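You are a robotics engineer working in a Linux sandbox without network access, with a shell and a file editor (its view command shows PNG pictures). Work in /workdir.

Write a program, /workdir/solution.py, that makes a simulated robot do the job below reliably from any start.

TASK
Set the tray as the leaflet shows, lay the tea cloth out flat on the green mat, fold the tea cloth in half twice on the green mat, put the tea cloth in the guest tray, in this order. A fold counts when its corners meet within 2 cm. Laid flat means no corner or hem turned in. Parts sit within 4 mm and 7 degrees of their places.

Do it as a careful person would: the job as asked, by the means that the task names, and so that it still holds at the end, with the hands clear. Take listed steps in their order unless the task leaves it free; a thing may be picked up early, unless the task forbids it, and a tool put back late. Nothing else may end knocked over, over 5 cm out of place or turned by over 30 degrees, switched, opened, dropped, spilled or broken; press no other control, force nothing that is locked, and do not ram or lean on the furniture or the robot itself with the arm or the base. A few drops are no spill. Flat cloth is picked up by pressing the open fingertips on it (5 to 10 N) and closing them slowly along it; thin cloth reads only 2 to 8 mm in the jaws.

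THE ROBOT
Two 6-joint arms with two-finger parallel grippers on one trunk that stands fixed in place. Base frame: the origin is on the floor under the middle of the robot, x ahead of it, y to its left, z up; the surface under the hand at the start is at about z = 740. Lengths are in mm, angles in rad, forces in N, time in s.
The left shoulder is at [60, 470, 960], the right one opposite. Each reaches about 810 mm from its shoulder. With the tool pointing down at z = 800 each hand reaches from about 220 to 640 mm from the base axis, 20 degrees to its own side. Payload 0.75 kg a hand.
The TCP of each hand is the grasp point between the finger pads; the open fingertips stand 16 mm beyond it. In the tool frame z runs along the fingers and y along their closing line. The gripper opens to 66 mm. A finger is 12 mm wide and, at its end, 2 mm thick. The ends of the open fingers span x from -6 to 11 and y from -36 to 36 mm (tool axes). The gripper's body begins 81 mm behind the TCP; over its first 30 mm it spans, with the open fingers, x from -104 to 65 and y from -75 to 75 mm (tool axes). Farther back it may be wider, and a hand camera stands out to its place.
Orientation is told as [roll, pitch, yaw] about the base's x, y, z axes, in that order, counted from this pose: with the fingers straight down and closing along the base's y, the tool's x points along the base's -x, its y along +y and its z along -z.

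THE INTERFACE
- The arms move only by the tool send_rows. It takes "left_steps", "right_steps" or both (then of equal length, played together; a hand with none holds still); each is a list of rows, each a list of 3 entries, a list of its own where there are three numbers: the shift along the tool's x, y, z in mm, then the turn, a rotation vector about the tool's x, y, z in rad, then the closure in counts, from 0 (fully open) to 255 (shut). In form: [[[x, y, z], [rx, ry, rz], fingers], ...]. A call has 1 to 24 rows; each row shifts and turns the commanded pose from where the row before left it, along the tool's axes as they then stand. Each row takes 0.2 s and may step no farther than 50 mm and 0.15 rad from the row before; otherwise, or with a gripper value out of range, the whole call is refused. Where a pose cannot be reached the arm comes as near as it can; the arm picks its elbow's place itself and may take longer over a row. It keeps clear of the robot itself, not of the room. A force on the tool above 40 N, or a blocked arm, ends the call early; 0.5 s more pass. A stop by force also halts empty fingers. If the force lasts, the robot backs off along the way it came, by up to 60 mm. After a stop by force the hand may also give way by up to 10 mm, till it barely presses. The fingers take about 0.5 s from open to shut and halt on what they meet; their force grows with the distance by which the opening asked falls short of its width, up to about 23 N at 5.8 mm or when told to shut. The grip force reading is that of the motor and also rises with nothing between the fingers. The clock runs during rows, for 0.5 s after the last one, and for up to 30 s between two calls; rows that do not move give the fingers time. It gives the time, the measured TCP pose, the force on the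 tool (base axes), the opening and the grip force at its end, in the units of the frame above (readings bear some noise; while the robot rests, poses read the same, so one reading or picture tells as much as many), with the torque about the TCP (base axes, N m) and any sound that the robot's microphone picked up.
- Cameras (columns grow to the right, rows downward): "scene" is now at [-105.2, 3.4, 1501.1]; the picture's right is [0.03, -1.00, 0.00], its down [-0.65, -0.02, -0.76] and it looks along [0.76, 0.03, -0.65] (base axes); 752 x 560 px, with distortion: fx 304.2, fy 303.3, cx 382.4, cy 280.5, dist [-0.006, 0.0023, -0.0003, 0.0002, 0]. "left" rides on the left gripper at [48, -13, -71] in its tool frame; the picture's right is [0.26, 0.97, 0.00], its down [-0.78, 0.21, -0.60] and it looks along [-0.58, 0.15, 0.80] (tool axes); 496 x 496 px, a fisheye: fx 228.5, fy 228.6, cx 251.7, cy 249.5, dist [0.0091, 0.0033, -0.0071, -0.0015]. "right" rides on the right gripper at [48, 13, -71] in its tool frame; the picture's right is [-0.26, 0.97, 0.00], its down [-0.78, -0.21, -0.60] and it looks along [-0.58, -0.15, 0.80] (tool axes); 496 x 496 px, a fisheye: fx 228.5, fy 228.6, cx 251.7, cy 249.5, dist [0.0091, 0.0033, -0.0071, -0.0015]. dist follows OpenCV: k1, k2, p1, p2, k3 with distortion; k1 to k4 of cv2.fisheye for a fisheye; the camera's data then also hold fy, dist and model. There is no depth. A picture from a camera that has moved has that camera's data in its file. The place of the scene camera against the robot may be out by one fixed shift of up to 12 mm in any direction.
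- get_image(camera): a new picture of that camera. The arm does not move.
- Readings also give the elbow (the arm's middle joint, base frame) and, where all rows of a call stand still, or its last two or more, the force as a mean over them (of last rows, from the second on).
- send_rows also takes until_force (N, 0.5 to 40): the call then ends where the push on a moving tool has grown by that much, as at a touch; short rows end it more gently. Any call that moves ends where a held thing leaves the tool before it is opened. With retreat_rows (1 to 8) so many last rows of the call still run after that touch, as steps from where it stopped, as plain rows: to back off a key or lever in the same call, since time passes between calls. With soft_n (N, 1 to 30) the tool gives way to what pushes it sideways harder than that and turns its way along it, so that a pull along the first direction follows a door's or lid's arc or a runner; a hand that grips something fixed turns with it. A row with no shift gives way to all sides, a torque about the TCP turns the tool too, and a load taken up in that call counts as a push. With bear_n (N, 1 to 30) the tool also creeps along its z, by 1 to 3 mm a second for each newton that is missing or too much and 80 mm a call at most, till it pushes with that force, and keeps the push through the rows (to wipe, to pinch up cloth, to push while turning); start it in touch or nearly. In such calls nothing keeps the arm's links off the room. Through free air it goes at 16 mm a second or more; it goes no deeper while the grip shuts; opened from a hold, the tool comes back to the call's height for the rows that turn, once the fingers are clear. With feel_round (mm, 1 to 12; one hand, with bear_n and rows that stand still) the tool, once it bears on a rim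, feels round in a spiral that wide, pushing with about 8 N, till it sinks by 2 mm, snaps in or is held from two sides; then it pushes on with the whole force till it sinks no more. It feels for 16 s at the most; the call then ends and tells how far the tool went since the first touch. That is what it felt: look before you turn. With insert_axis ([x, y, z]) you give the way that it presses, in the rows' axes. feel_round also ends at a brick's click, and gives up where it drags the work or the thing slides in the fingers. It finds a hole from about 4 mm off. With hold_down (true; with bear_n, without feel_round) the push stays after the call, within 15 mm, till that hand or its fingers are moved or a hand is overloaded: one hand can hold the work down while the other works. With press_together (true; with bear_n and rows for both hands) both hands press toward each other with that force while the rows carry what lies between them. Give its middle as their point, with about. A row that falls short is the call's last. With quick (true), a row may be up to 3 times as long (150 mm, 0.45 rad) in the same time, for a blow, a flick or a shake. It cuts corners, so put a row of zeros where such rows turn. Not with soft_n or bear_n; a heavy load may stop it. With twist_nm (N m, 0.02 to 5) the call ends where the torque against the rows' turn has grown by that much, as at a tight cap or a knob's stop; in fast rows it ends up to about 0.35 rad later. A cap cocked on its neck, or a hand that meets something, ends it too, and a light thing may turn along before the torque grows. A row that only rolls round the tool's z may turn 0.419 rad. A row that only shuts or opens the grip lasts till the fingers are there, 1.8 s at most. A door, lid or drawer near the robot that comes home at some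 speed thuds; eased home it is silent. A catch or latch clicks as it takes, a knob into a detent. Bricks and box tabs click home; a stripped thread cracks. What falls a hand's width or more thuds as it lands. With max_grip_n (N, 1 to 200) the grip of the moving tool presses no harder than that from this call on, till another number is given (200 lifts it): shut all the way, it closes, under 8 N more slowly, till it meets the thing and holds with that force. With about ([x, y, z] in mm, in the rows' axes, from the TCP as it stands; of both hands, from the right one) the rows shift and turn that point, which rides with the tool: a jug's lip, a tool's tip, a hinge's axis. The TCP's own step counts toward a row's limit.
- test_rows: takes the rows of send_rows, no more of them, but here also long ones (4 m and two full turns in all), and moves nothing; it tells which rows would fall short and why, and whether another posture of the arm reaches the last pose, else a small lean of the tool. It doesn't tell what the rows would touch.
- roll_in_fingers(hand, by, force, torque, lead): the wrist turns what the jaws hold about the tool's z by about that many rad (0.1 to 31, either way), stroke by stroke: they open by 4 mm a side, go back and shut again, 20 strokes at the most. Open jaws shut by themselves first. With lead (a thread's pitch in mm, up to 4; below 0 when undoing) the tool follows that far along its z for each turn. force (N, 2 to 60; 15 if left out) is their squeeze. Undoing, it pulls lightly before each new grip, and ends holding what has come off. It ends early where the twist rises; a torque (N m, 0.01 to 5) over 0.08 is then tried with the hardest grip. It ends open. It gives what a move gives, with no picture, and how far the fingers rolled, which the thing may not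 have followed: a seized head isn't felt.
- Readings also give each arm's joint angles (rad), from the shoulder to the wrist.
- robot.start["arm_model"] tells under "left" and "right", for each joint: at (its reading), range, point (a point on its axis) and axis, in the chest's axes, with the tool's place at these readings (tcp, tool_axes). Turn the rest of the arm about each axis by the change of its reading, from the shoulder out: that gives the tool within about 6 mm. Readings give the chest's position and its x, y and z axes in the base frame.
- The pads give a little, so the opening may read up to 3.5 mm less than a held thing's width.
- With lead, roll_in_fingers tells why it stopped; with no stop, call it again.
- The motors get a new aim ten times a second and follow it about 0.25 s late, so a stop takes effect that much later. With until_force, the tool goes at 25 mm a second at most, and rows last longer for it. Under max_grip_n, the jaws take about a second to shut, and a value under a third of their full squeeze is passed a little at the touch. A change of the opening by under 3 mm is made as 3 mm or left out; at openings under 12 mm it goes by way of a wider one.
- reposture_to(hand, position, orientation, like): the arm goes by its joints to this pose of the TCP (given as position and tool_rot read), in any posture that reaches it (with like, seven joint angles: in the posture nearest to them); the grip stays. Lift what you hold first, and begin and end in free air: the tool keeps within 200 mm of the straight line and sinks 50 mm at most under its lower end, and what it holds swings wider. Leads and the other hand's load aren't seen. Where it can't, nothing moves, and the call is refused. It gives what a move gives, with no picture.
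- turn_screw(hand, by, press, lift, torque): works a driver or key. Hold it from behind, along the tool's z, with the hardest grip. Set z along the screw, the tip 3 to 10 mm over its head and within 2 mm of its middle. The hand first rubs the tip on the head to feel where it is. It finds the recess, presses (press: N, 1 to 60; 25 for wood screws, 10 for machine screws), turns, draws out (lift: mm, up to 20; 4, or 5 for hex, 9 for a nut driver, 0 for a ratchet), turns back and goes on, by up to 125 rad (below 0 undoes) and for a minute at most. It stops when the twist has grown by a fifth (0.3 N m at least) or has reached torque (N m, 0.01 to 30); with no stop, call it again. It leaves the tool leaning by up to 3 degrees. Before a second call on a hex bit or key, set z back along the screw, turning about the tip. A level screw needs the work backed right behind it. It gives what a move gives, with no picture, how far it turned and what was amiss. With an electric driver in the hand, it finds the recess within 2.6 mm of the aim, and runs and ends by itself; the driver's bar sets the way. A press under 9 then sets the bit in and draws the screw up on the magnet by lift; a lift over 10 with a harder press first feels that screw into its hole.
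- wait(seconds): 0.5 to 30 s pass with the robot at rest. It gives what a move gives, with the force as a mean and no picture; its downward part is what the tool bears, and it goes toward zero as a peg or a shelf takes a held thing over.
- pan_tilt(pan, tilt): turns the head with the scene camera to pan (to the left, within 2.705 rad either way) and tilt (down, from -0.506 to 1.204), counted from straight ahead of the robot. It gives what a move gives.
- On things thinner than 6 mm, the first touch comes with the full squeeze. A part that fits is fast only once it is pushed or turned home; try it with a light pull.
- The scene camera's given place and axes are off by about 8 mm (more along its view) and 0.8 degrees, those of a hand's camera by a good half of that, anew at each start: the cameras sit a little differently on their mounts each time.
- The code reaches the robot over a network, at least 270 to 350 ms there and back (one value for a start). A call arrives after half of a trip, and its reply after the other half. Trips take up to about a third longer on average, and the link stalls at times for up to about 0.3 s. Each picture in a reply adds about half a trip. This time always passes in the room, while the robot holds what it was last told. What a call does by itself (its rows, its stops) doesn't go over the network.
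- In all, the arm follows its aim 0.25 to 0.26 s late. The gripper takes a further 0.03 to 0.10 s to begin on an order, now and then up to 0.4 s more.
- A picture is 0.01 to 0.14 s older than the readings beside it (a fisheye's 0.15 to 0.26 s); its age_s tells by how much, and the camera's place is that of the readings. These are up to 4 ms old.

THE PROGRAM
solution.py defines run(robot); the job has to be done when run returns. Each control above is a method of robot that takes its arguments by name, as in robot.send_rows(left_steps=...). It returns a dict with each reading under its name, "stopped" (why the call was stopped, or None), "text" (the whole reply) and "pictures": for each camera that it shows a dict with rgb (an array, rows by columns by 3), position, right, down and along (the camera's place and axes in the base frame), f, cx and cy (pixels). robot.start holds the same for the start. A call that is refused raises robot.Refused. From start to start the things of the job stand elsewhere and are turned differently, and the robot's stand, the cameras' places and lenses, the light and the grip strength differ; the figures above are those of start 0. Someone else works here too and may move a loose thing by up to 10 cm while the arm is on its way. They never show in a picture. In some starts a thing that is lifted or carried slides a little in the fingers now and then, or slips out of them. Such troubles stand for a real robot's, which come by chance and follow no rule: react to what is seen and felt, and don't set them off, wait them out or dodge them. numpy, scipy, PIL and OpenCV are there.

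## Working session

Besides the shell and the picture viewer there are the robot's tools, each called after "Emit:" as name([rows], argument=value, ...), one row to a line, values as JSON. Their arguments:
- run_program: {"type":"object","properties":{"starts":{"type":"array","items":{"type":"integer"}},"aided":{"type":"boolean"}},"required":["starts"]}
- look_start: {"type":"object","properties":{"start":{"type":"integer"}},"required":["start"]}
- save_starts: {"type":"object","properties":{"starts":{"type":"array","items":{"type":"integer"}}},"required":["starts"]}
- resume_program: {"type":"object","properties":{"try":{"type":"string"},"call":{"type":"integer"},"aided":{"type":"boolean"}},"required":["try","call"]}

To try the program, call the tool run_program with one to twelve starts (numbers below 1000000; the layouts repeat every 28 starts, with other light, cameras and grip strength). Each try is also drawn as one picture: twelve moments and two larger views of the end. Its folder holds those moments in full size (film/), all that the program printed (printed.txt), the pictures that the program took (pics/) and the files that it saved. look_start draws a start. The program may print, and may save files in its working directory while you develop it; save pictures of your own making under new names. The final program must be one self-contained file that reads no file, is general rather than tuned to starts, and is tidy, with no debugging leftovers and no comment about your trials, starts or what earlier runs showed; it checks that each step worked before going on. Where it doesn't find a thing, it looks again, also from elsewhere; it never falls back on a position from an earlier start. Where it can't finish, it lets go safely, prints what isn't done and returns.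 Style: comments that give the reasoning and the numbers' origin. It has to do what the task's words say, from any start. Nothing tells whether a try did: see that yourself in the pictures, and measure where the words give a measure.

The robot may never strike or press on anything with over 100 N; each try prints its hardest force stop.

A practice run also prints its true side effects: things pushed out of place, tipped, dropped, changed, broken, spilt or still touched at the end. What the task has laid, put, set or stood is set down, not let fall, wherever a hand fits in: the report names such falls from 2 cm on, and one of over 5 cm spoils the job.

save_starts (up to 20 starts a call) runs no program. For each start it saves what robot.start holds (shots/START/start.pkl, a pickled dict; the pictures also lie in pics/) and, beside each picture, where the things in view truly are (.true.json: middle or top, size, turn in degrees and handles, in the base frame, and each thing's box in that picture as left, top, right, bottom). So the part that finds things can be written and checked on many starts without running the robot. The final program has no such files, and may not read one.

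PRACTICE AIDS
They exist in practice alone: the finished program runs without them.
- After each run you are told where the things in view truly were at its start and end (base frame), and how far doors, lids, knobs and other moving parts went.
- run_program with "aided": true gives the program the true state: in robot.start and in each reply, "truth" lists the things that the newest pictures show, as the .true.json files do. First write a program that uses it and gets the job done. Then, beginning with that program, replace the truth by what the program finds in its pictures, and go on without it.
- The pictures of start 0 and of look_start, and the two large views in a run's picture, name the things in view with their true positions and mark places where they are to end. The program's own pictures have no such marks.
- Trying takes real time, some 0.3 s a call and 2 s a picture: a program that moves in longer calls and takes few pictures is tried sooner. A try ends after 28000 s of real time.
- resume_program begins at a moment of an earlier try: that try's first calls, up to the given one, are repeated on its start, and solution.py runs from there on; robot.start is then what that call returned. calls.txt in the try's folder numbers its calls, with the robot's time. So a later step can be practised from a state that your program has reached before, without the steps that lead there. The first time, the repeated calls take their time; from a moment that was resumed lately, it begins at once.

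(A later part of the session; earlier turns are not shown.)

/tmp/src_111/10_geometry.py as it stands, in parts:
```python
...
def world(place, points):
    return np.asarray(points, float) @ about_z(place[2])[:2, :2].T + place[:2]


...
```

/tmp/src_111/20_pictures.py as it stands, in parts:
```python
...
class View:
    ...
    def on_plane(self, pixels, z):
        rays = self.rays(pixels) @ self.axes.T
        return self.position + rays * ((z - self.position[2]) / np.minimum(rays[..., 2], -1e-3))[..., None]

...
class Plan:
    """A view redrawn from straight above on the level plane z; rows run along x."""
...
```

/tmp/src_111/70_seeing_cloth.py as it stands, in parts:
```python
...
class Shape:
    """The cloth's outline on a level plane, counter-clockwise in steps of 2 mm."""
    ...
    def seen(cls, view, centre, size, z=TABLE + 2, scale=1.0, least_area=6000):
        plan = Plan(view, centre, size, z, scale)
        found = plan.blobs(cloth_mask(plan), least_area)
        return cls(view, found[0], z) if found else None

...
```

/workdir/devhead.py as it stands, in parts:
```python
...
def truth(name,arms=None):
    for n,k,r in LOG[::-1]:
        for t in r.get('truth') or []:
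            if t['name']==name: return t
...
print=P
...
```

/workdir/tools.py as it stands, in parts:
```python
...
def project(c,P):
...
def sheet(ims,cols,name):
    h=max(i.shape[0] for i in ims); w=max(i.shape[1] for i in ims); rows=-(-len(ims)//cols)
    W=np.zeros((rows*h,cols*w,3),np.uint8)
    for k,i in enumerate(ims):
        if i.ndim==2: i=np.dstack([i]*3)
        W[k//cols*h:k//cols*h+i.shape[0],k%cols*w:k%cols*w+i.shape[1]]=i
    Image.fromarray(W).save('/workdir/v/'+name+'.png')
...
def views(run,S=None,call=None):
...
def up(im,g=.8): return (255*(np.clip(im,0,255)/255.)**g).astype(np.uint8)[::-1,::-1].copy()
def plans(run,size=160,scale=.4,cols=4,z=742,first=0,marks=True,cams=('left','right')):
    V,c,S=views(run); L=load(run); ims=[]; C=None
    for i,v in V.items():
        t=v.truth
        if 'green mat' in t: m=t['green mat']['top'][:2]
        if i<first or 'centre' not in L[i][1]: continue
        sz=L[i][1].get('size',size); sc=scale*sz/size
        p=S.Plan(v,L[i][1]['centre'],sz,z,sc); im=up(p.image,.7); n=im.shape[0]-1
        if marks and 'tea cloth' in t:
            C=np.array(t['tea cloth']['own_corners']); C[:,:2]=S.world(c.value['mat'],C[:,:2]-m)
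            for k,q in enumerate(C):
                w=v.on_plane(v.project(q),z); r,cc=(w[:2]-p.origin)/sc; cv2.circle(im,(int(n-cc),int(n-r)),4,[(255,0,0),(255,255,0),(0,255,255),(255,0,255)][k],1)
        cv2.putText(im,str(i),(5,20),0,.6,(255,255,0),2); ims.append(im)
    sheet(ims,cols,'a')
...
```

```bash
cd /workdir; for s in 85 86 88 89 90 92 93 96 97 98 100 101; do echo "== $s"; grep -E "variant|SURVEY|> recover|Error|Trouble|spike|trying" runs/111_start$s/out.txt | sed -E 's/\[\[.*\]\]//' | cut -c1-150; done
```

```text
== 85
[28] variant R1a
[30] SURVEY in t 45 area 0.29 box 166 183 0.32 791.00  [170, 177, 156, 134, 220, 232]
[47] SURVEY out_of_basket t 91 area 0.57 box 271 280 0.56 781.00  [287, 164, 190, 233, 229, 364]
[73] SURVEY hang_and_lay t 152 area 0.79 box 285 285 0.81 769.00  [283, 259, 231, 245, 382, 338]
[101] SURVEY hang_and_lay t 220 area 0.89 lack 3.9 0.92 759.00  [289, 256, 256, 294, 417, 353]
[111] SURVEY stroke t 245 area 0.89 lack 3.4 0.92 754.00  [293, 277, 274, 284, 419, 378]
[119] SURVEY stroke t 265 area 0.95 lack 1.2 0.99 750.00  [298, 280, 289, 300, 419, 407]
[127] SURVEY stroke t 285 area 0.95 lack 1.2 0.98 750.00  [298, 279, 287, 300, 415, 408]
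[134] SURVEY stroke t 305 area 0.96 lack 1.2 1.00 750.00  [298, 285, 291, 296, 425, 402]
[143] SURVEY stroke t 326 area 0.96 lack 1.0 1.00 750.00  [300, 284, 289, 300, 421, 408]
[177] spike seen [ 331.1 -179.9  747.8] plane [ 336.4 -180.   743. ] rise 4.8 true-seen [-3.  -0.8  1.2] [12.   4.2 18.2]
[190] > recover the strip's far end does not lie flat
[190] trying again: the strip's far end does not lie flat
[194] SURVEY recover t 453 area 0.38 box 251 153 0.42 771.00  [3, 68, 164, 221, 222, 163]
[220] SURVEY hang_and_lay t 516 area 0.27 box 144 251 0.28 786.00  [8, 71, 182, 231, 239, 174]
[246] SURVEY hang_and_lay t 590 area 0.30 box 144 261 0.32 782.00  [32, 114, 236, 201, 221, 207]
[267] SURVEY hang_and_lay t 651 area 0.68 box 288 255 0.70 772.00  [188, 195, 249, 212, 312, 285]
    if J.arms.reply['time']>globals().get('LIMIT',1e9): raise TimeoutError
TimeoutError
== 86
[28] variant R2b
[30] SURVEY in t 48 area 0.28 box 165 183 0.32 791.00  [170, 178, 156, 135, 220, 233]
[50] SURVEY out_of_basket t 97 area 0.49 box 242 255 0.48 800.00  [268, 150, 150, 214, 182, 340]
[70] SURVEY draw_out t 149 area 0.70 box 287 299 0.69 774.00  [288, 138, 282, 253, 271, 375]
[75] SURVEY room t 165 area 0.70 box 287 300 0.70 773.00  [288, 130, 282, 253, 271, 370]
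[98] SURVEY hang_and_lay t 227 area 0.88 lack 3.8 0.92 764.00  [289, 300, 270, 274, 399, 403]
[123] SURVEY hang_and_lay t 292 area 0.87 lack 4.1 0.91 763.00  [283, 278, 301, 260, 401, 392]
[132] SURVEY stroke t 315 area 0.95 lack 1.2 0.99 748.00  [295, 296, 299, 290, 414, 420]
[139] SURVEY stroke t 334 area 0.96 lack 0.7 1.00 748.00  [299, 297, 299, 293, 424, 417]
[177] spike seen [ 306.5 -120.1  744. ] plane [ 307.4 -120.   743. ] rise -3.9 true-seen [ 0.5  0.2 -3. ] [6.5 5.3 8. ]
[203] SURVEY second_fold t 485 area 0.25 box 155 159 0.27 770.00  [23, 10, 6, 27, 4, 17]
[213] SURVEY slide_packet t 520 area 0.24 box 153 160 0.27 771.00  [23, 9, 5, 27, 4, 18]
[234] SURVEY into_tray t 562 area 0.23 box 154 160 0.27 781.00  [24, 9, 10, 24, 5, 16]
[236] SURVEY into_tray t 564 area 0.24 box 154 160 0.27 781.00  [24, 9, 10, 24, 5, 16]
== 88
[28] variant R2c
[30] SURVEY in t 47 area 0.29 box 166 185 0.32 791.00  [169, 177, 156, 135, 220, 232]
[46] SURVEY out_of_basket t 97 area 0.63 box 280 287 0.64 776.00  [286, 120, 239, 266, 231, 374]
[69] SURVEY hang_and_lay t 163 area 0.88 lack 3.8 0.92 765.00  [272, 298, 292, 262, 402, 392]
[93] SURVEY hang_and_lay t 227 area 0.95 lack 1.3 0.99 756.00  [289, 295, 293, 293, 416, 412]
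[101] SURVEY stroke t 248 area 0.97 lack 0.8 1.00 750.00  [295, 298, 297, 293, 426, 411]
[136] spike seen [ 335.8 -165.1  744. ] plane [ 336.9 -165.   743. ] rise -6.2 true-seen [ 3.8  0.2 -3. ] [12.8  4.2  3. ]
[149] > recover the strip's far end does not lie flat
[149] trying again: the strip's far end does not lie flat
[153] SURVEY recover t 379 area 0.42 box 279 155 0.43 766.00  [6, 29, 207, 218, 224, 202]
[182] SURVEY hang_and_lay t 451 area 0.35 box 157 282 0.38 789.00  [66, 74, 201, 289, 272, 215]
[203] SURVEY hang_and_lay t 509 area 0.25 box 138 262 0.30 779.00  [150, 98, 202, 155, 273, 61]
[229] SURVEY hang_and_lay t 578 area 0.41 box 216 253 0.45 792.00  [195, 68, 245, 108, 241, 164]
[251] SURVEY hang_and_lay t 642 area 0.63 box 277 271 0.66 769.00  [277, 147, 262, 255, 375, 271]
    if J.arms.reply['time']>globals().get('LIMIT',1e9): raise TimeoutError
TimeoutError
== 89
    raise Trouble("the green mat or the guest tray was not found")
<run_path>.Trouble: the green mat or the guest tray was not found
== 90
[28] variant R1b
[30] SURVEY in t 48 area 0.28 box 166 186 0.32 791.00  [170, 177, 156, 135, 220, 232]
[45] SURVEY out_of_basket t 97 area 0.52 box 282 248 0.51 803.00  [288, 117, 181, 228, 173, 343]
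[50] SURVEY room t 113 area 0.56 box 285 264 0.55 800.00  [294, 121, 190, 240, 188, 356]
[72] SURVEY hang_and_lay t 178 area 0.91 lack 2.6 0.95 753.00  [284, 301, 288, 281, 413, 402]
[98] SURVEY hang_and_lay t 252 area 0.92 lack 3.4 0.96 754.00  [289, 280, 241, 296, 398, 382]
[106] SURVEY stroke t 273 area 0.93 lack 2.3 0.96 752.00  [292, 287, 278, 296, 401, 414]
[112] SURVEY stroke t 292 area 0.95 lack 1.6 0.99 751.00  [294, 292, 291, 297, 429, 401]
[120] SURVEY stroke t 313 area 0.97 lack 0.3 1.00 749.00  [297, 292, 294, 299, 421, 415]
[155] spike seen [ 333.8 -151.9  744. ] plane [ 334.9 -151.8  743. ] rise -7.5 true-seen [ 2.4 -0.1 -3. ] [14.5  4.9  7. ]
[171] spike seen [ 345.  -130.9  744. ] plane [ 346.1 -130.4  743. ] rise -3.6 true-seen [ 4.4  2.9 -3. ] [20.4  3.9  6. ]
[188] spike seen [ 376.4 -128.7  744. ] plane [ 377.9 -128.4  743. ] rise -0.2 true-seen [-1.  19.7  6. ] [22.  36.6 -3. ]
[188] > recover the hands would touch each other
[188] trying again: the hands would touch each other
[194] SURVEY recover t 490 area 0.42 box 278 165 0.45 774.00  [1, 33, 266, 234, 234, 267]
[221] SURVEY hang_and_lay t 553 area 0.44 box 213 290 0.44 768.00  [201, 62, 289, 148, 233, 204]
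[240] SURVEY hang_and_lay t 614 area 0.42 box 269 215 0.44 784.00  [224, 56, 244, 138, 212, 192]
[264] SURVEY hang_and_lay t 674 area 0.67 box 272 251 0.72 771.00  [225, 208, 251, 217, 312, 324]
    if J.arms.reply['time']>globals().get('LIMIT',1e9): raise TimeoutError
TimeoutError
== 92
[28] variant P2b
[30] SURVEY in t 45 area 0.28 box 164 178 0.32 791.00  [170, 177, 156, 135, 220, 232]
[48] SURVEY out_of_basket t 100 area 0.47 box 210 281 0.48 799.00  [262, 151, 103, 220, 116, 350]
[65] SURVEY draw_out t 139 area 0.60 box 293 256 0.60 775.00  [287, 123, 234, 255, 191, 377]
[70] SURVEY room t 156 area 0.61 box 292 267 0.61 776.00  [287, 111, 226, 255, 191, 365]
[95] SURVEY hang_and_lay t 223 area 0.76 lack 8.7 0.80 769.00  [276, 285, 278, 222, 362, 388]
[119] SURVEY hang_and_lay t 281 area 0.91 lack 2.5 0.95 755.00  [272, 296, 288, 275, 409, 391]
[130] SURVEY stroke t 305 area 0.96 lack 1.7 0.99 756.00  [291, 298, 292, 281, 418, 404]
[140] SURVEY stroke t 328 area 0.96 lack 1.3 1.00 747.00  [297, 299, 295, 299, 427, 414]
[146] SURVEY stroke t 347 area 0.98 lack 0.7 1.00 747.00  [299, 299, 297, 300, 425, 420]
[190] spike seen [ 339.8 -184.1  755.1] plane [ 356.3 -185.5  743. ] rise 12.1 true-seen [-4.4 -2.1  2.9] [-0.4  2.9  4.9]
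[203] > recover the strip's far end does not lie flat
[203] trying again: the strip's far end does not lie flat
[207] SURVEY recover t 483 area 0.41 box 260 154 0.42 754.00  [5, 4, 221, 221, 220, 222]
[235] SURVEY hang_and_lay t 551 area 0.37 box 143 288 0.40 770.00  [20, 20, 217, 232, 222, 228]
[262] SURVEY hang_and_lay t 616 area 0.35 box 153 280 0.36 782.00  [101, 36, 217, 268, 244, 252]
[286] SURVEY hang_and_lay t 686 area 0.48 box 236 305 0.50 777.00  [243, 78, 241, 297, 314, 271]
    if J.arms.reply['time']>globals().get('LIMIT',1e9): raise TimeoutError
TimeoutError
== 93
[28] variant R2a
[30] SURVEY in t 46 area 0.29 box 164 184 0.33 791.00  [170, 178, 155, 135, 220, 233]
[45] SURVEY out_of_basket t 94 area 0.69 box 272 305 0.69 776.00  [272, 140, 283, 265, 278, 381]
[67] SURVEY hang_and_lay t 154 area 0.87 lack 4.4 0.90 770.00  [252, 299, 276, 266, 377, 395]
[96] SURVEY hang_and_lay t 227 area 0.88 lack 4.7 0.92 771.00  [255, 288, 298, 246, 410, 353]
[107] SURVEY stroke t 254 area 0.93 lack 2.5 0.97 756.00  [274, 294, 296, 260, 406, 388]
[115] SURVEY stroke t 276 area 0.94 lack 2.7 0.98 757.00  [280, 298, 295, 267, 408, 397]
[124] SURVEY stroke t 298 area 0.93 lack 1.7 0.97 750.00  [284, 295, 295, 285, 401, 418]
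[132] SURVEY stroke t 318 area 0.95 lack 1.0 0.98 749.00  [297, 295, 293, 292, 418, 414]
[146] > recover the hands would touch each other
[146] trying again: the hands would touch each other
[151] SURVEY recover t 359 area 0.32 box 128 307 0.35 772.00  [59, 5, 275, 260, 272, 264]
[180] SURVEY hang_and_lay t 442 area 0.59 box 269 261 0.60 782.00  [255, 54, 250, 232, 275, 261]
[207] SURVEY hang_and_lay t 507 area 0.85 box 297 289 0.88 763.00  [276, 236, 229, 278, 407, 301]
[231] SURVEY hang_and_lay t 571 area 0.92 lack 2.3 0.95 758.00  [281, 274, 287, 288, 421, 377]
[238] SURVEY stroke t 591 area 0.97 lack 1.2 1.00 753.00  [296, 281, 289, 299, 421, 403]
[247] SURVEY stroke t 613 area 0.96 lack 1.1 0.99 753.00  [296, 281, 290, 298, 420, 404]
[258] SURVEY stroke t 637 area 0.96 lack 1.1 0.99 753.00  [296, 282, 289, 298, 420, 403]
    if J.arms.reply['time']>globals().get('LIMIT',1e9): raise TimeoutError
TimeoutError
== 96
[28] variant P1b
[30] SURVEY in t 47 area 0.28 box 165 182 0.32 791.00  [170, 178, 155, 135, 220, 233]
[47] SURVEY out_of_basket t 98 area 0.60 box 279 273 0.60 785.00  [286, 152, 214, 225, 246, 348]
[52] SURVEY room t 115 area 0.63 box 282 282 0.62 780.00  [288, 152, 231, 226, 249, 356]
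[76] SURVEY hang_and_lay t 178 area 0.86 box 295 294 0.90 764.00  [294, 232, 209, 269, 397, 297]
[98] SURVEY hang_and_lay t 238 area 0.88 box 291 299 0.91 760.00  [288, 252, 237, 273, 412, 323]
[122] SURVEY hang_and_lay t 295 area 0.89 box 292 296 0.92 761.00  [284, 266, 256, 276, 414, 348]
[147] SURVEY hang_and_lay t 353 area 0.85 box 298 293 0.88 760.00  [274, 230, 247, 270, 410, 301]
[175] SURVEY hang_and_lay t 422 area 0.85 box 288 300 0.89 769.00  [269, 226, 245, 296, 407, 316]
[199] SURVEY hang_and_lay t 490 area 0.90 box 298 307 0.95 755.00  [284, 266, 257, 283, 421, 345]
[223] SURVEY hang_and_lay t 549 area 0.88 lack 4.6 0.93 756.00  [293, 251, 242, 282, 411, 337]
[232] SURVEY stroke t 573 area 0.88 lack 3.8 0.93 753.00  [293, 253, 246, 292, 395, 368]
[238] SURVEY stroke t 592 area 0.93 lack 3.1 0.97 751.00  [292, 266, 259, 294, 422, 360]
[251] SURVEY stroke t 619 area 0.89 lack 3.2 0.94 753.00  [295, 256, 251, 296, 402, 370]
[261] SURVEY stroke t 643 area 0.90 lack 3.0 0.95 753.00  [294, 256, 259, 295, 403, 375]
    if J.arms.reply['time']>globals().get('LIMIT',1e9): raise TimeoutError
TimeoutError
== 97
[28] variant R1c
[30] SURVEY in t 46 area 0.28 box 165 182 0.32 791.00  [170, 177, 156, 135, 220, 232]
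[46] SURVEY out_of_basket t 95 area 0.60 box 276 286 0.60 780.00  [282, 141, 221, 262, 242, 373]
[69] SURVEY hang_and_lay t 152 area 0.79 lack 7.3 0.83 769.00  [273, 288, 286, 242, 388, 381]
[92] SURVEY hang_and_lay t 212 area 0.91 lack 4.3 0.96 769.00  [285, 296, 274, 298, 403, 412]
[99] SURVEY stroke t 233 area 0.90 lack 2.9 0.93 754.00  [288, 294, 287, 295, 431, 391]
[106] SURVEY stroke t 252 area 0.97 lack 0.4 1.00 746.00  [299, 296, 300, 299, 424, 421]
[142] spike seen [ 333.1 -164.5  744. ] plane [ 334.3 -164.4  743. ] rise -10.3 true-seen [ 2.7  1.4 -3. ] [5.6 2.4 5. ]
[168] SURVEY second_fold t 397 area 0.25 box 156 161 0.27 758.00  [6, 16, 11, 15, 19, 5]
[176] SURVEY slide_packet t 429 area 0.27 box 169 156 0.28 758.00  [6, 16, 12, 16, 20, 7]
[194] SURVEY into_tray t 470 area 0.26 box 161 168 0.28 769.00  [5, 25, 12, 25, 29, 7]
[196] SURVEY into_tray t 473 area 0.26 box 161 167 0.28 769.00  [5, 25, 12, 25, 29, 7]
== 98
[28] variant P2a
[30] SURVEY in t 48 area 0.28 box 165 182 0.32 791.00  [170, 177, 156, 135, 220, 232]
[48] SURVEY out_of_basket t 102 area 0.69 box 277 293 0.70 779.00  [277, 131, 271, 234, 276, 345]
[70] SURVEY hang_and_lay t 163 area 0.81 lack 6.5 0.85 769.00  [284, 295, 278, 248, 384, 398]
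[98] SURVEY hang_and_lay t 239 area 0.93 lack 2.2 0.97 754.00  [292, 296, 277, 297, 413, 409]
[107] SURVEY stroke t 262 area 0.96 lack 0.7 1.00 748.00  [296, 299, 295, 299, 431, 410]
[140] spike seen [ 333.1 -172.6  744.1] plane [ 334.3 -172.5  743. ] rise 1.1 true-seen [-5.1 -0.7  1.9] [0.9 5.3 9.9]
[153] > recover the strip's far end does not lie flat
[153] trying again: the strip's far end does not lie flat
[157] SURVEY recover t 380 area 0.41 box 264 164 0.43 778.00  [5, 36, 218, 220, 222, 215]
[187] SURVEY hang_and_lay t 469 area 0.41 box 192 286 0.44 777.00  [23, 251, 240, 270, 284, 217]
[214] SURVEY hang_and_lay t 556 area 0.84 lack 5.6 0.87 768.00  [264, 264, 264, 261, 404, 338]
[237] SURVEY hang_and_lay t 623 area 0.81 box 295 271 0.86 766.00  [272, 206, 294, 256, 335, 386]
    if J.arms.reply['time']>globals().get('LIMIT',1e9): raise TimeoutError
TimeoutError
== 100
[28] variant R2b
[30] SURVEY in t 46 area 0.29 box 164 184 0.32 791.00  [169, 177, 156, 135, 220, 231]
[49] SURVEY out_of_basket t 97 area 0.49 box 281 249 0.49 796.00  [290, 156, 160, 223, 216, 345]
[69] SURVEY draw_out t 144 area 0.52 box 255 270 0.52 778.00  [245, 147, 165, 256, 207, 345]
[74] SURVEY room t 159 area 0.52 box 255 270 0.52 778.00  [245, 147, 165, 256, 207, 345]
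[98] SURVEY hang_and_lay t 222 area 0.82 lack 6.2 0.85 761.00  [215, 300, 278, 281, 395, 360]
[126] SURVEY hang_and_lay t 301 area 0.83 box 289 309 0.87 765.00  [215, 291, 300, 289, 411, 360]
[154] SURVEY hang_and_lay t 364 area 0.95 lack 1.5 0.99 752.00  [294, 290, 288, 294, 422, 402]
[168] > recover the hands would touch each other
[168] trying again: the hands would touch each other
[173] SURVEY recover t 402 area 0.93 lack 1.9 0.96 756.00  [294, 273, 292, 291, 411, 401]
[201] SURVEY hang_and_lay t 469 area 0.84 box 278 306 0.88 766.00  [210, 272, 290, 292, 366, 387]
[224] SURVEY hang_and_lay t 525 area 0.93 lack 2.0 0.96 754.00  [292, 283, 301, 284, 415, 405]
[232] SURVEY stroke t 546 area 0.97 lack 0.7 1.00 752.00  [295, 296, 302, 294, 421, 419]
[268] spike seen [ 332.3 -158.2  744. ] plane [ 333.5 -158.1  743. ] rise -6.1 true-seen [ 3.4  1.2 -3. ] [10.4  0.1  8. ]
[281] > recover the strip's far end does not lie flat
[281] trying again: the strip's far end does not lie flat
[285] SURVEY recover t 671 area 0.34 box 214 169 0.37 791.00  [9, 127, 136, 196, 205, 130]
    if J.arms.reply['time']>globals().get('LIMIT',1e9): raise TimeoutError
TimeoutError
== 101
[28] variant P1c
[30] SURVEY in t 49 area 0.28 box 164 185 0.32 791.00  [170, 178, 156, 135, 220, 232]
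[47] SURVEY out_of_basket t 103 area 0.53 box 236 310 0.53 783.00  [278, 126, 177, 263, 192, 366]
[68] SURVEY hang_and_lay t 163 area 0.74 box 283 265 0.78 777.00  [276, 267, 289, 213, 356, 380]
[92] SURVEY hang_and_lay t 234 area 0.92 box 307 299 0.96 762.00  [291, 295, 275, 297, 405, 414]
[112] SURVEY hang_and_lay t 294 area 0.90 lack 2.9 0.95 764.00  [267, 289, 295, 258, 410, 372]
[121] SURVEY stroke t 316 area 0.88 lack 3.7 0.93 756.00  [272, 281, 289, 258, 393, 384]
[129] SURVEY stroke t 339 area 0.94 lack 2.3 0.98 757.00  [280, 295, 299, 270, 426, 381]
[138] SURVEY stroke t 361 area 0.93 lack 2.0 0.96 753.00  [280, 288, 295, 281, 409, 400]
[146] SURVEY stroke t 382 area 0.92 lack 2.0 0.96 753.00  [280, 290, 295, 281, 410, 400]
[152] SURVEY stroke t 400 area 0.92 lack 2.5 0.97 753.00  [281, 289, 297, 279, 409, 401]
[176] SURVEY hang_and_lay t 461 area 0.84 lack 5.4 0.87 770.00  [280, 258, 293, 231, 351, 396]
[183] SURVEY stroke t 483 area 0.80 lack 6.9 0.84 769.00  [276, 271, 293, 236, 386, 373]
[189] SURVEY stroke t 502 area 0.80 lack 6.8 0.84 765.00  [279, 270, 293, 235, 388, 372]
[197] SURVEY stroke t 525 area 0.89 box 301 302 0.94 758.00  [292, 291, 300, 235, 379, 408]
[223] SURVEY hang_and_lay t 591 area 0.93 lack 3.3 0.97 755.00  [258, 295, 292, 284, 394, 404]
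[249] SURVEY hang_and_lay t 663 area 0.93 lack 2.5 0.97 756.00  [272, 279, 295, 276, 400, 393]
    if J.arms.reply['time']>globals().get('LIMIT',1e9): raise TimeoutError
TimeoutError
```

```bash
cd /workdir && python3 t54.py 111; tail -12 runs/111_start89/out.txt
```

```text
111_start85
  laid      169 far top-bot [ 2 -3  3] near top-bot [13 13 11] [2.2, 32.2] 
  shut      183 far top-bot [ 1 -3  3] near top-bot [10 15  5] [2.2, 2.5] ('tip->', array([-12, -14,  12]), array([-22, -29,   7]))
111_start86
  laid      169 far top-bot [-3 -9  4] near top-bot [4 3 9] [2.4, 32.5] 
  shut      183 far top-bot [ -4 -10   4] near top-bot [-2 12 12] [2.4, 2.4] ('tip->', array([-5, -5,  9]), array([ -3, -17,  -3]))
  foot      191 far top-bot [-5 -9  4] near top-bot [ 0 15  7] [489.2 -30.8  -1.7] 
  down      195 rel bottom [-7 -7] [-6 11] [-11  -2] z [ 1  9 23 13] [2.4, 2.4] ('tipR', array([-12,  18,  13]))
  S_second  203 rel bottom [-6 -8] [14 10] [-4 -5] z [1 5 2 7] box 155 159 
  S_slide_  213 rel bottom [ 8 -4] [-13  13] [ 5 -2] z [1 5 1 7] box 153 160 
  tab       227 rel bottom [ 8 -4] [-14  11] [ 3 -3] z [1 5 3 7] [60.5, 3.5] 
  stowed    230 rel bottom [ 9 -2] [-15   5] [ 5 -6] z [ 7 11 10 13] [60.5, 3.5] 
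  S_into_t  234 rel bottom [ 8 -3] [-15   4] [ 6 -8] z [ 7 11  9 13] box 154 160 
  S_into_t  236 rel bottom [ 8 -3] [-15   4] [ 6 -8] z [ 7 11  9 13] box 154 160 
111_start88
  laid      128 far top-bot [ 6 -4  3] near top-bot [7 7 1] [2.3, 31.7] 
  shut      142 far top-bot [ 5 -4  5] near top-bot [43  7  4] [2.3, 2.1] ('tip->', array([ 3,  0, -2]), array([-40,  -7,  -6]))
111_start89
111_start90
  laid      147 far top-bot [ 0 -2  2] near top-bot [ 5 12  1] [2.4, 32.3] 
  shut      161 far top-bot [-1 -2  2] near top-bot [17  0  7] [2.4, 0.0] ('tip->', array([  7,  15, -13]), array([-10,  15, -20]))
  shut      178 far top-bot [ 0 -1  2] near top-bot [-12 -14   8] [2.4, 0.0] ('tip->', array([  4,  17, -12]), array([ 16,  31, -20]))
111_start92
  laid      182 far top-bot [-1 -6  1] near top-bot [4 7 4] [2.2, 32.2] 
  shut      195 far top-bot [-1 -5  1] near top-bot [ 8 -6  6] [2.2, 2.5] ('tip->', array([-22, -10,  -3]), array([-30,  -4,  -9]))
111_start93
111_start96
111_start97
  laid      134 far top-bot [ 4 -4  6] near top-bot [5 3 6] [2.2, 31.6] 
  shut      148 far top-bot [ 4 -4  6] near top-bot [-4  3  9] [2.2, 2.2] ('tip->', array([ -4, -13,   0]), array([  0, -16,  -9]))
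  foot      156 far top-bot [ 4 -5  6] near top-bot [1 6 7] [485.7 -84.   -1.5] 
  down      160 rel bottom [ 4 -3] [-14  -1] [-17  -7] z [ 1 10 16  9] [2.2, 2.8] ('tipR', array([-18,  12,  12]))
  S_second  168 rel bottom [ 5 -4] [-2  5] [-14  -6] z [1 7 8 6] box 156 161 
  S_slide_  176 rel bottom [3 5] [-6 -3] [  5 -15] z [1 7 8 5] box 169 156 
  tab       187 rel bottom [3 5] [-6 -3] [  7 -21] z [1 7 8 4] [60.2, 2.8] 
  stowed    190 rel bottom [2 5] [-5 -4] [ 12 -24] z [ 7 14 14  8] [60.2, 2.8] 
  S_into_t  194 rel bottom [2 5] [-6 -4] [ 12 -22] z [ 7 14 14  7] box 161 168 
  S_into_t  196 rel bottom [2 5] [-6 -4] [ 12 -22] z [ 7 14 14  7] box 161 167 
111_start98
  laid      132 far top-bot [ 3 -5  0] near top-bot [5 9 3] [2.0, 32.2] 
  shut      145 far top-bot [ 2 -5  0] near top-bot [12 -6  5] [2.3, 2.5] ('tip->', array([-19,  -8,  -6]), array([-31,  -2, -11]))
111_start100
  laid      260 far top-bot [7 2 1] near top-bot [6 4 9] [2.4, 32.4] 
  shut      274 far top-bot [7 2 1] near top-bot [ 1 17  5] [2.4, 3.8] ('tip->', array([-2, -2,  2]), array([ -3, -19,  -3]))
111_start101
[13] Traceback (most recent call last):
  File "solution.py", line 2526, in go
    try: f(Rec(robot))
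         ~^^^^^^^^^^^^
  File "solution.py", line 2655, in run
    lay=layout(robot); A=Arms(robot); calibrate(A); P('layout',lay,'t',A.reply['time'])
                                      ~~~~~~~~~^^^
  File "solution.py", line 818, in calibrate
    raise Trouble("the green mat or the guest tray was not found")
<run_path>.Trouble: the green mat or the guest tray was not found

[13] real 20.47
```

```bash
cd /workdir && for s in 85 88 92 98 100; do echo == $s; grep -E "raised|under|shut|foot|far end" runs/111_start$s/out.txt | cut -c1-230; done; sed -n '/^\[13[2-9]\]\|^\[14[0-6]\]/p' runs/111_start93/out.txt | cut -c1-220;  sed -n '/^\[15[4-9]\]\|^\[16[0-8]\]/p' runs/111_start100/out.txt | cut -c1-220
cat > t62.py <<'E'
from tools import *
ims=[]
for s,i in ((85,190),(88,149),(92,203),(98,153),(100,281),(97,155),(86,190)):
    V,c,S=views(f'111_start{s}/'); i=max(k for k in V if k<=i and V[k].name=='scene'); v=V[i]
    p=S.Plan(v,(430,-90),360,742,1.0); im=up(p.image,.8); n=im.shape[0]-1
    sh=S.Shape.seen(v,(450,-80),320.,least_area=3000)
    for q in sh.outline[::3]: r,cc=(q-p.origin); cv2.circle(im,(int(n-cc),int(n-r)),1,(255,255,0),-1)
    t=v.truth; C=np.array(t['tea cloth']['own_corners']); C[:,:2]=S.world(c.value['mat'],C[:,:2]-t['green mat']['top'][:2])
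    for q in C:
        w=v.on_plane(v.project(q),742); r,cc=(w[:2]-p.origin); cv2.circle(im,(int(n-cc),int(n-r)),4,(255,0,0),1)
    print(s,i,C.round().tolist()); cv2.putText(im,str(s),(5,20),0,.6,(255,255,0),2); ims.append(im)
sheet(ims,4,'a')
E
python3 t62.py
```

```text
== 85
[171] raised tips [[367, -94, 846], [289, -639, 985]] w [2.2, 32.2] C [[631, -164, 745], [630, -161, 742], [329, -184, 747], [343, -179, 763]] [3, 15, 288, 302] 854.00
[180] under tips [[369, -96, 854], [375, -164, 765]] w [2.2, 56.1] C [[627, -164, 745], [626, -161, 742], [331, -186, 755], [345, -179, 772]] [3, 16, 282, 296] 863.00
[183] shut tips [[370, -96, 855], [355, -169, 764]] w [2.2, 2.5] C [[621, -166, 745], [620, -163, 742], [333, -198, 771], [343, -183, 776]] [3, 18, 279, 289] 864.00
[190] > recover the strip's far end does not lie flat
[190] trying again: the strip's far end does not lie flat
== 88
[130] raised tips [[372, -92, 846], [288, -639, 985]] w [2.3, 31.7] C [[639, -168, 748], [633, -164, 744], [338, -171, 741], [347, -167, 747]] [7, 10, 292, 295] 855.00
[139] under tips [[375, -94, 855], [380, -151, 763]] w [2.3, 55.9] C [[639, -168, 748], [633, -164, 744], [347, -148, 741], [364, -151, 745]] [7, 17, 275, 286] 864.00
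[142] shut tips [[374, -95, 856], [360, -153, 762]] w [2.3, 2.1] C [[621, -173, 748], [616, -169, 743], [320, -160, 756], [363, -153, 760]] [6, 44, 259, 296] 865.00
[149] > recover the strip's far end does not lie flat
[149] trying again: the strip's far end does not lie flat
== 92
[184] raised tips [[371, -92, 846], [288, -638, 989]] w [2.2, 32.2] C [[634, -170, 745], [635, -164, 744], [335, -186, 755], [339, -182, 758]] [6, 6, 295, 301] 857.00
[192] under tips [[372, -94, 851], [362, -171, 769]] w [2.2, 66.1] C [[634, -170, 745], [635, -164, 744], [338, -169, 744], [341, -165, 751]] [6, 5, 293, 297] 862.00
[195] shut tips [[372, -94, 852], [363, -169, 769]] w [2.2, 2.5] C [[629, -171, 745], [630, -166, 744], [333, -173, 760], [341, -179, 766]] [5, 10, 288, 297] 864.00
[203] > recover the strip's far end does not lie flat
[203] trying again: the strip's far end does not lie flat
== 98
[134] raised tips [[368, -93, 846], [292, -642, 986]] w [2.0, 32.2] C [[631, -166, 741], [629, -161, 741], [328, -175, 744], [334, -170, 752]] [5, 8, 297, 301] 856.00
[142] under tips [[370, -95, 852], [355, -160, 761]] w [2.0, 66.0] C [[631, -166, 741], [628, -161, 741], [328, -172, 746], [334, -166, 754]] [6, 8, 297, 300] 861.00
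[145] shut tips [[369, -95, 853], [357, -158, 761]] w [2.3, 2.5] C [[626, -166, 741], [624, -161, 741], [326, -160, 750], [338, -166, 755]] [5, 13, 288, 298] 863.00
[153] > recover the strip's far end does not lie flat
[153] trying again: the strip's far end does not lie flat
== 100
[262] raised tips [[366, -80, 845], [289, -641, 986]] w [2.4, 32.4] C [[642, -148, 742], [635, -150, 741], [335, -166, 744], [343, -169, 756]] [7, 9, 300, 300] 855.00
[271] under tips [[369, -82, 853], [379, -144, 762]] w [2.4, 55.9] C [[641, -147, 742], [634, -148, 741], [352, -150, 741], [365, -147, 750]] [7, 13, 276, 282] 863.00
[274] shut tips [[369, -82, 854], [356, -146, 761]] w [2.4, 3.8] C [[616, -153, 742], [609, -155, 741], [353, -165, 758], [354, -148, 763]] [7, 17, 262, 256] 864.00
[281] > recover the strip's far end does not lie flat
[281] trying again: the strip's far end does not lie flat
[132] SURVEY stroke t 318 area 0.95 lack 1.0 0.98 749.00 [[589, 196, 741], [294, 165, 741], [322, -126, 741], [615, -96, 744]] [297, 295, 293, 292, 418, 414]
[132] SNAP
[132] > first_fold
[136] aim off [1.6, 0.5]
[138] press ('l', 'x 0.1 y 0.0 z 1.2 roll -0.0 tilt 0 F 9 up -2') ('r', 'x 0.7 y -0.5 z 1.5 roll -0.2 tilt 0 F 8 up -2')
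[141] pinched [2.1, 2.2] [[561.0, 197.0, 741.0], [321.0, 168.0, 741.0], [351.0, -124.0, 741.0], [590.0, -102.0, 744.0]]
[144] {'left': np.float64(3.430512176818837), 'right': np.float64(3.2283561282818596)}
[146] lifted tips [[443, 155, 908], [466, -103, 905]] w [2.1, 2.2] C [[444, 183, 775], [451, 170, 778], [461, -114, 770], [474, -114, 771]] [15, 13, 299, 284] 922.00
[146] > recover the hands would touch each other
[146] trying again: the hands would touch each other
[154] SURVEY hang_and_lay t 364 area 0.95 lack 1.5 0.99 752.00 [[599, -135, 741], [587, 159, 741], [293, 156, 743], [311, -133, 743]] [294, 290, 288, 294, 422, 402]
[154] SNAP
[154] > hang_and_lay True True {'left': [584.0, 155.0], 'right': [293.0, 154.0]}
[168] pinched [2.2, 0.3] [[596.0, -119.0, 741.0], [586.0, 145.0, 741.0], [302.0, 137.0, 749.0], [304.0, -120.0, 745.0]]
[168] > recover the hands would touch each other
[168] trying again: the hands would touch each otherTraceback (most recent call last):
  File "/workdir/t62.py", line 8, in <module>
    t=v.truth; C=np.array(t['tea cloth']['own_corners']); C[:,:2]=S.world(c.value['mat'],C[:,:2]-t['green mat']['top'][:2])
                                                                                                 ~^^^^^^^^^^^^^
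KeyError: 'green mat'
```

View /workdir/v/a.png

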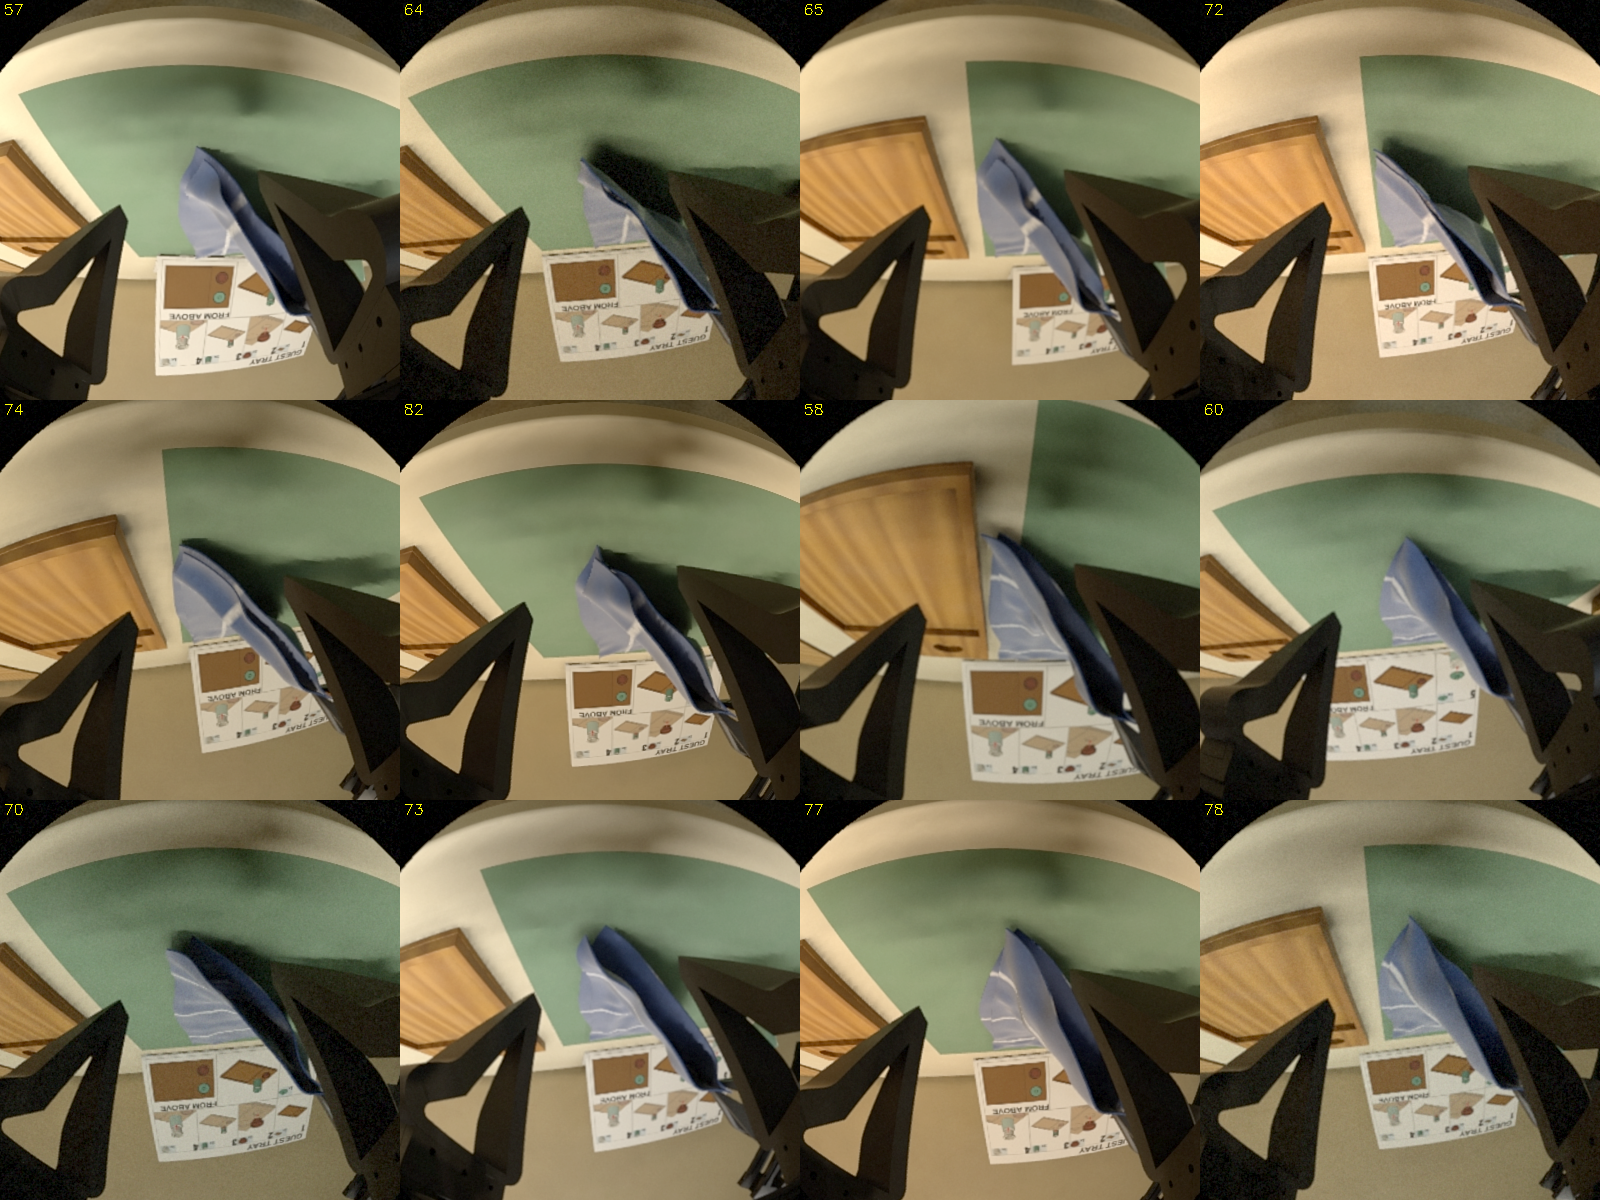

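```bash
cd /workdir && sed -i "s/t\['green mat'\]\['top'\]\[:2\]/next(w.truth['green mat']['top'][:2] for w in V.values() if 'green mat' in w.truth)/" t62.py && python3 t62.py
```

```text
85 190 [[462.0, -198.0, 745.0], [461.0, -194.0, 742.0], [276.0, -164.0, 911.0], [280.0, -148.0, 902.0]]
88 149 [[447.0, -197.0, 748.0], [444.0, -191.0, 743.0], [217.0, -39.0, 781.0], [278.0, -140.0, 883.0]]
92 203 [[467.0, -185.0, 745.0], [469.0, -180.0, 744.0], [274.0, -165.0, 900.0], [282.0, -156.0, 900.0]]
98 153 [[461.0, -190.0, 742.0], [460.0, -185.0, 741.0], [272.0, -166.0, 899.0], [281.0, -156.0, 894.0]]
100 281 [[454.0, -180.0, 741.0], [446.0, -180.0, 741.0], [279.0, -146.0, 890.0], [277.0, -127.0, 889.0]]
97 155 [[486.0, -161.0, 747.0], [482.0, -156.0, 741.0], [280.0, -156.0, 885.0], [281.0, -150.0, 892.0]]
86 190 [[281.0, -114.0, 891.0], [281.0, -99.0, 898.0], [473.0, -109.0, 745.0], [478.0, -100.0, 741.0]]
```

View /workdir/v/a.png

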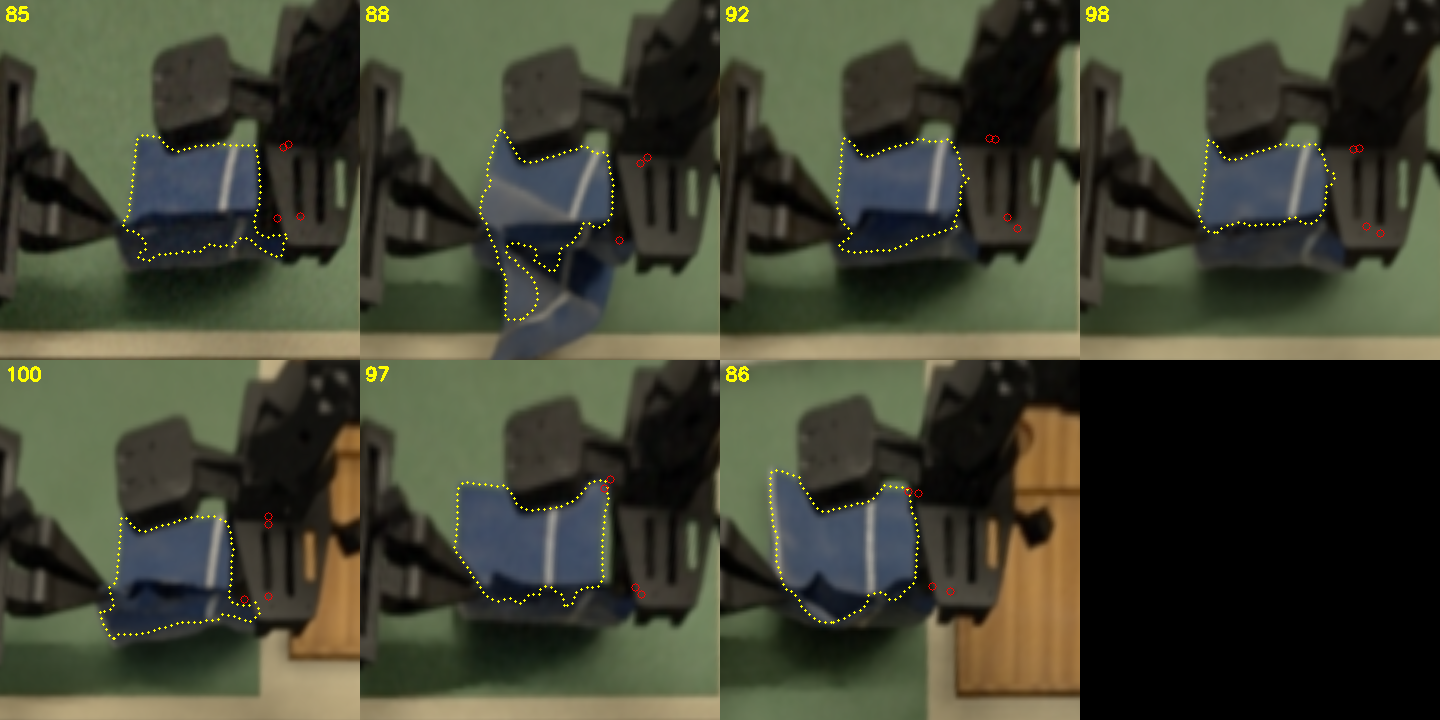

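```bash
cd /workdir && cat > t63.py <<'E'
from tools import *
import sys
ims=[]
for a in sys.argv[1:]:
  run,idx=a.split(':'); V,c,S=views(run+'/'); m=next(w.truth['green mat']['top'][:2] for w in V.values() if 'green mat' in w.truth)
  for i in eval(idx+','):
    v=V[i]; p=S.Plan(v,c.value['mat'][:2],400,742,1.5); im=up(p.image,.8); n=im.shape[0]-1
    C=np.array(v.truth['tea cloth']['own_corners']); C[:,:2]=S.world(c.value['mat'],C[:,:2]-m)
    for k,q in enumerate(C):
        w=v.on_plane(v.project(q),742); r,cc=(w[:2]-p.origin)/1.5; cv2.circle(im,(int(n-cc),int(n-r)),4,[(255,0,0),(255,255,0),(0,255,255),(255,0,255)][k],1)
    cv2.putText(im,run[-3:]+' %d'%i,(5,15),0,.5,(255,255,0),1); ims.append(im)
sheet(ims,6,'a')
E
python3 t63.py 111_start96:52,76,98,122,147,175,199,223,232,238,251,261 111_start101:68,92,112,121,129,138,152,176,197,223,249 111_start100:98,126,154 111_start85:73,101,111,119; grep -E "hang_and|stroke" runs/111_start{96,101,100}/out.txt | grep ">" | cut -c9-170
```

```text
_start96/out.txt:[52] > hang_and_lay True True {'left': [234.0, 25.0], 'right': [480.0, -115.0]}
_start96/out.txt:[76] > hang_and_lay True True {'left': [341.0, 86.0], 'right': [334.0, -201.0]}
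_start96/out.txt:[98] > hang_and_lay True True {'left': [327.0, 64.0], 'right': [333.0, -208.0]}
_start96/out.txt:[122] > hang_and_lay True True {'left': [327.0, 71.0], 'right': [331.0, -198.0]}
_start96/out.txt:[147] > hang_and_lay True True {'left': [592.0, 43.0], 'right': [286.0, 83.0]}
_start96/out.txt:[175] > hang_and_lay False True {'left': [521.0, 147.0], 'right': [578.0, -141.0]}
_start96/out.txt:[199] > hang_and_lay True True {'left': [622.0, 85.0], 'right': [340.0, 48.0]}
_start96/out.txt:[229] > stroke {'left': ([562.0, 35.0], [40.0, 9.0]), 'right': ([322.0, -179.0], [-19.0, -17.0])}
_start96/out.txt:[236] > stroke {'left': ([344.0, 66.0], [-6.0, 6.0]), 'right': ([537.0, -223.0], [35.0, -6.0])}
_start96/out.txt:[248] > stroke {'left': ([598.0, 33.0], [13.0, 13.0]), 'right': ([342.0, -194.0], [-28.0, -9.0])}
_start96/out.txt:[258] > stroke {'left': ([602.0, 32.0], [7.0, 7.0]), 'right': ([330.0, -192.0], [-26.0, -8.0])}
_start101/out.txt:[47] > hang_and_lay True True {'left': [273.0, 90.0], 'right': [487.0, -79.0]}
_start101/out.txt:[68] > hang_and_lay True True {'left': [609.0, 110.0], 'right': [321.0, 108.0]}
_start101/out.txt:[92] > hang_and_lay False True {'left': [605.0, 111.0], 'right': [593.0, -188.0]}
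_start101/out.txt:[119] > stroke {'left': ([367.0, 96.0], [-18.0, 11.0]), 'right': ([608.0, -145.0], [14.0, -23.0])}
_start101/out.txt:[127] > stroke {'left': ([603.0, 76.0], [24.0, 22.0]), 'right': ([362.0, -158.0], [-14.0, -12.0])}
_start101/out.txt:[136] > stroke {'left': ([375.0, 97.0], [-19.0, 11.0]), 'right': ([616.0, -152.0], [7.0, -21.0])}
_start101/out.txt:[144] > stroke {'left': ([368.0, 100.0], [-12.0, 7.0]), 'right': ([615.0, -166.0], [2.0, -17.0])}
_start101/out.txt:[150] > stroke {'left': ([370.0, 98.0], [-14.0, 7.0]), 'right': ([610.0, -174.0], [1.0, -17.0])}
_start101/out.txt:[152] > hang_and_lay True True {'left': [349.0, 113.0], 'right': [323.0, -184.0]}
_start101/out.txt:[181] > stroke {'left': ([576.0, 83.0], [18.0, 39.0]), 'right': ([353.0, -153.0], [-17.0, -13.0])}
_start101/out.txt:[187] > stroke {'left': ([576.0, 93.0], [-2.0, 34.0]), 'right': ([585.0, -103.0], [2.0, -34.0])}
_start101/out.txt:[195] > stroke {'left': ([337.0, 116.0], [-18.0, -7.0]), 'right': ([593.0, -99.0], [19.0, -46.0])}
_start101/out.txt:[197] > hang_and_lay True True {'left': [330.0, -178.0], 'right': [621.0, -147.0]}
_start101/out.txt:[223] > hang_and_lay True True {'left': [315.0, -163.0], 'right': [600.0, -175.0]}
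_start100/out.txt:[74] > hang_and_lay True True {'left': [312.0, 23.0], 'right': [516.0, -155.0]}
_start100/out.txt:[98] > hang_and_lay True True {'left': [314.0, -110.0], 'right': [589.0, -146.0]}
_start100/out.txt:[126] > hang_and_lay True True {'left': [293.0, -107.0], 'right': [588.0, -90.0]}
_start100/out.txt:[154] > hang_and_lay True True {'left': [584.0, 155.0], 'right': [293.0, 154.0]}
_start100/out.txt:[173] > hang_and_lay True True {'left': [300.0, -123.0], 'right': [592.0, -115.0]}
_start100/out.txt:[201] > hang_and_lay False True {'left': [573.0, 193.0], 'right': [578.0, -103.0]}
_start100/out.txt:[230] > stroke {'left': ([357.0, 139.0], [-16.0, 4.0]), 'right': ([597.0, -125.0], [10.0, -9.0])}
```

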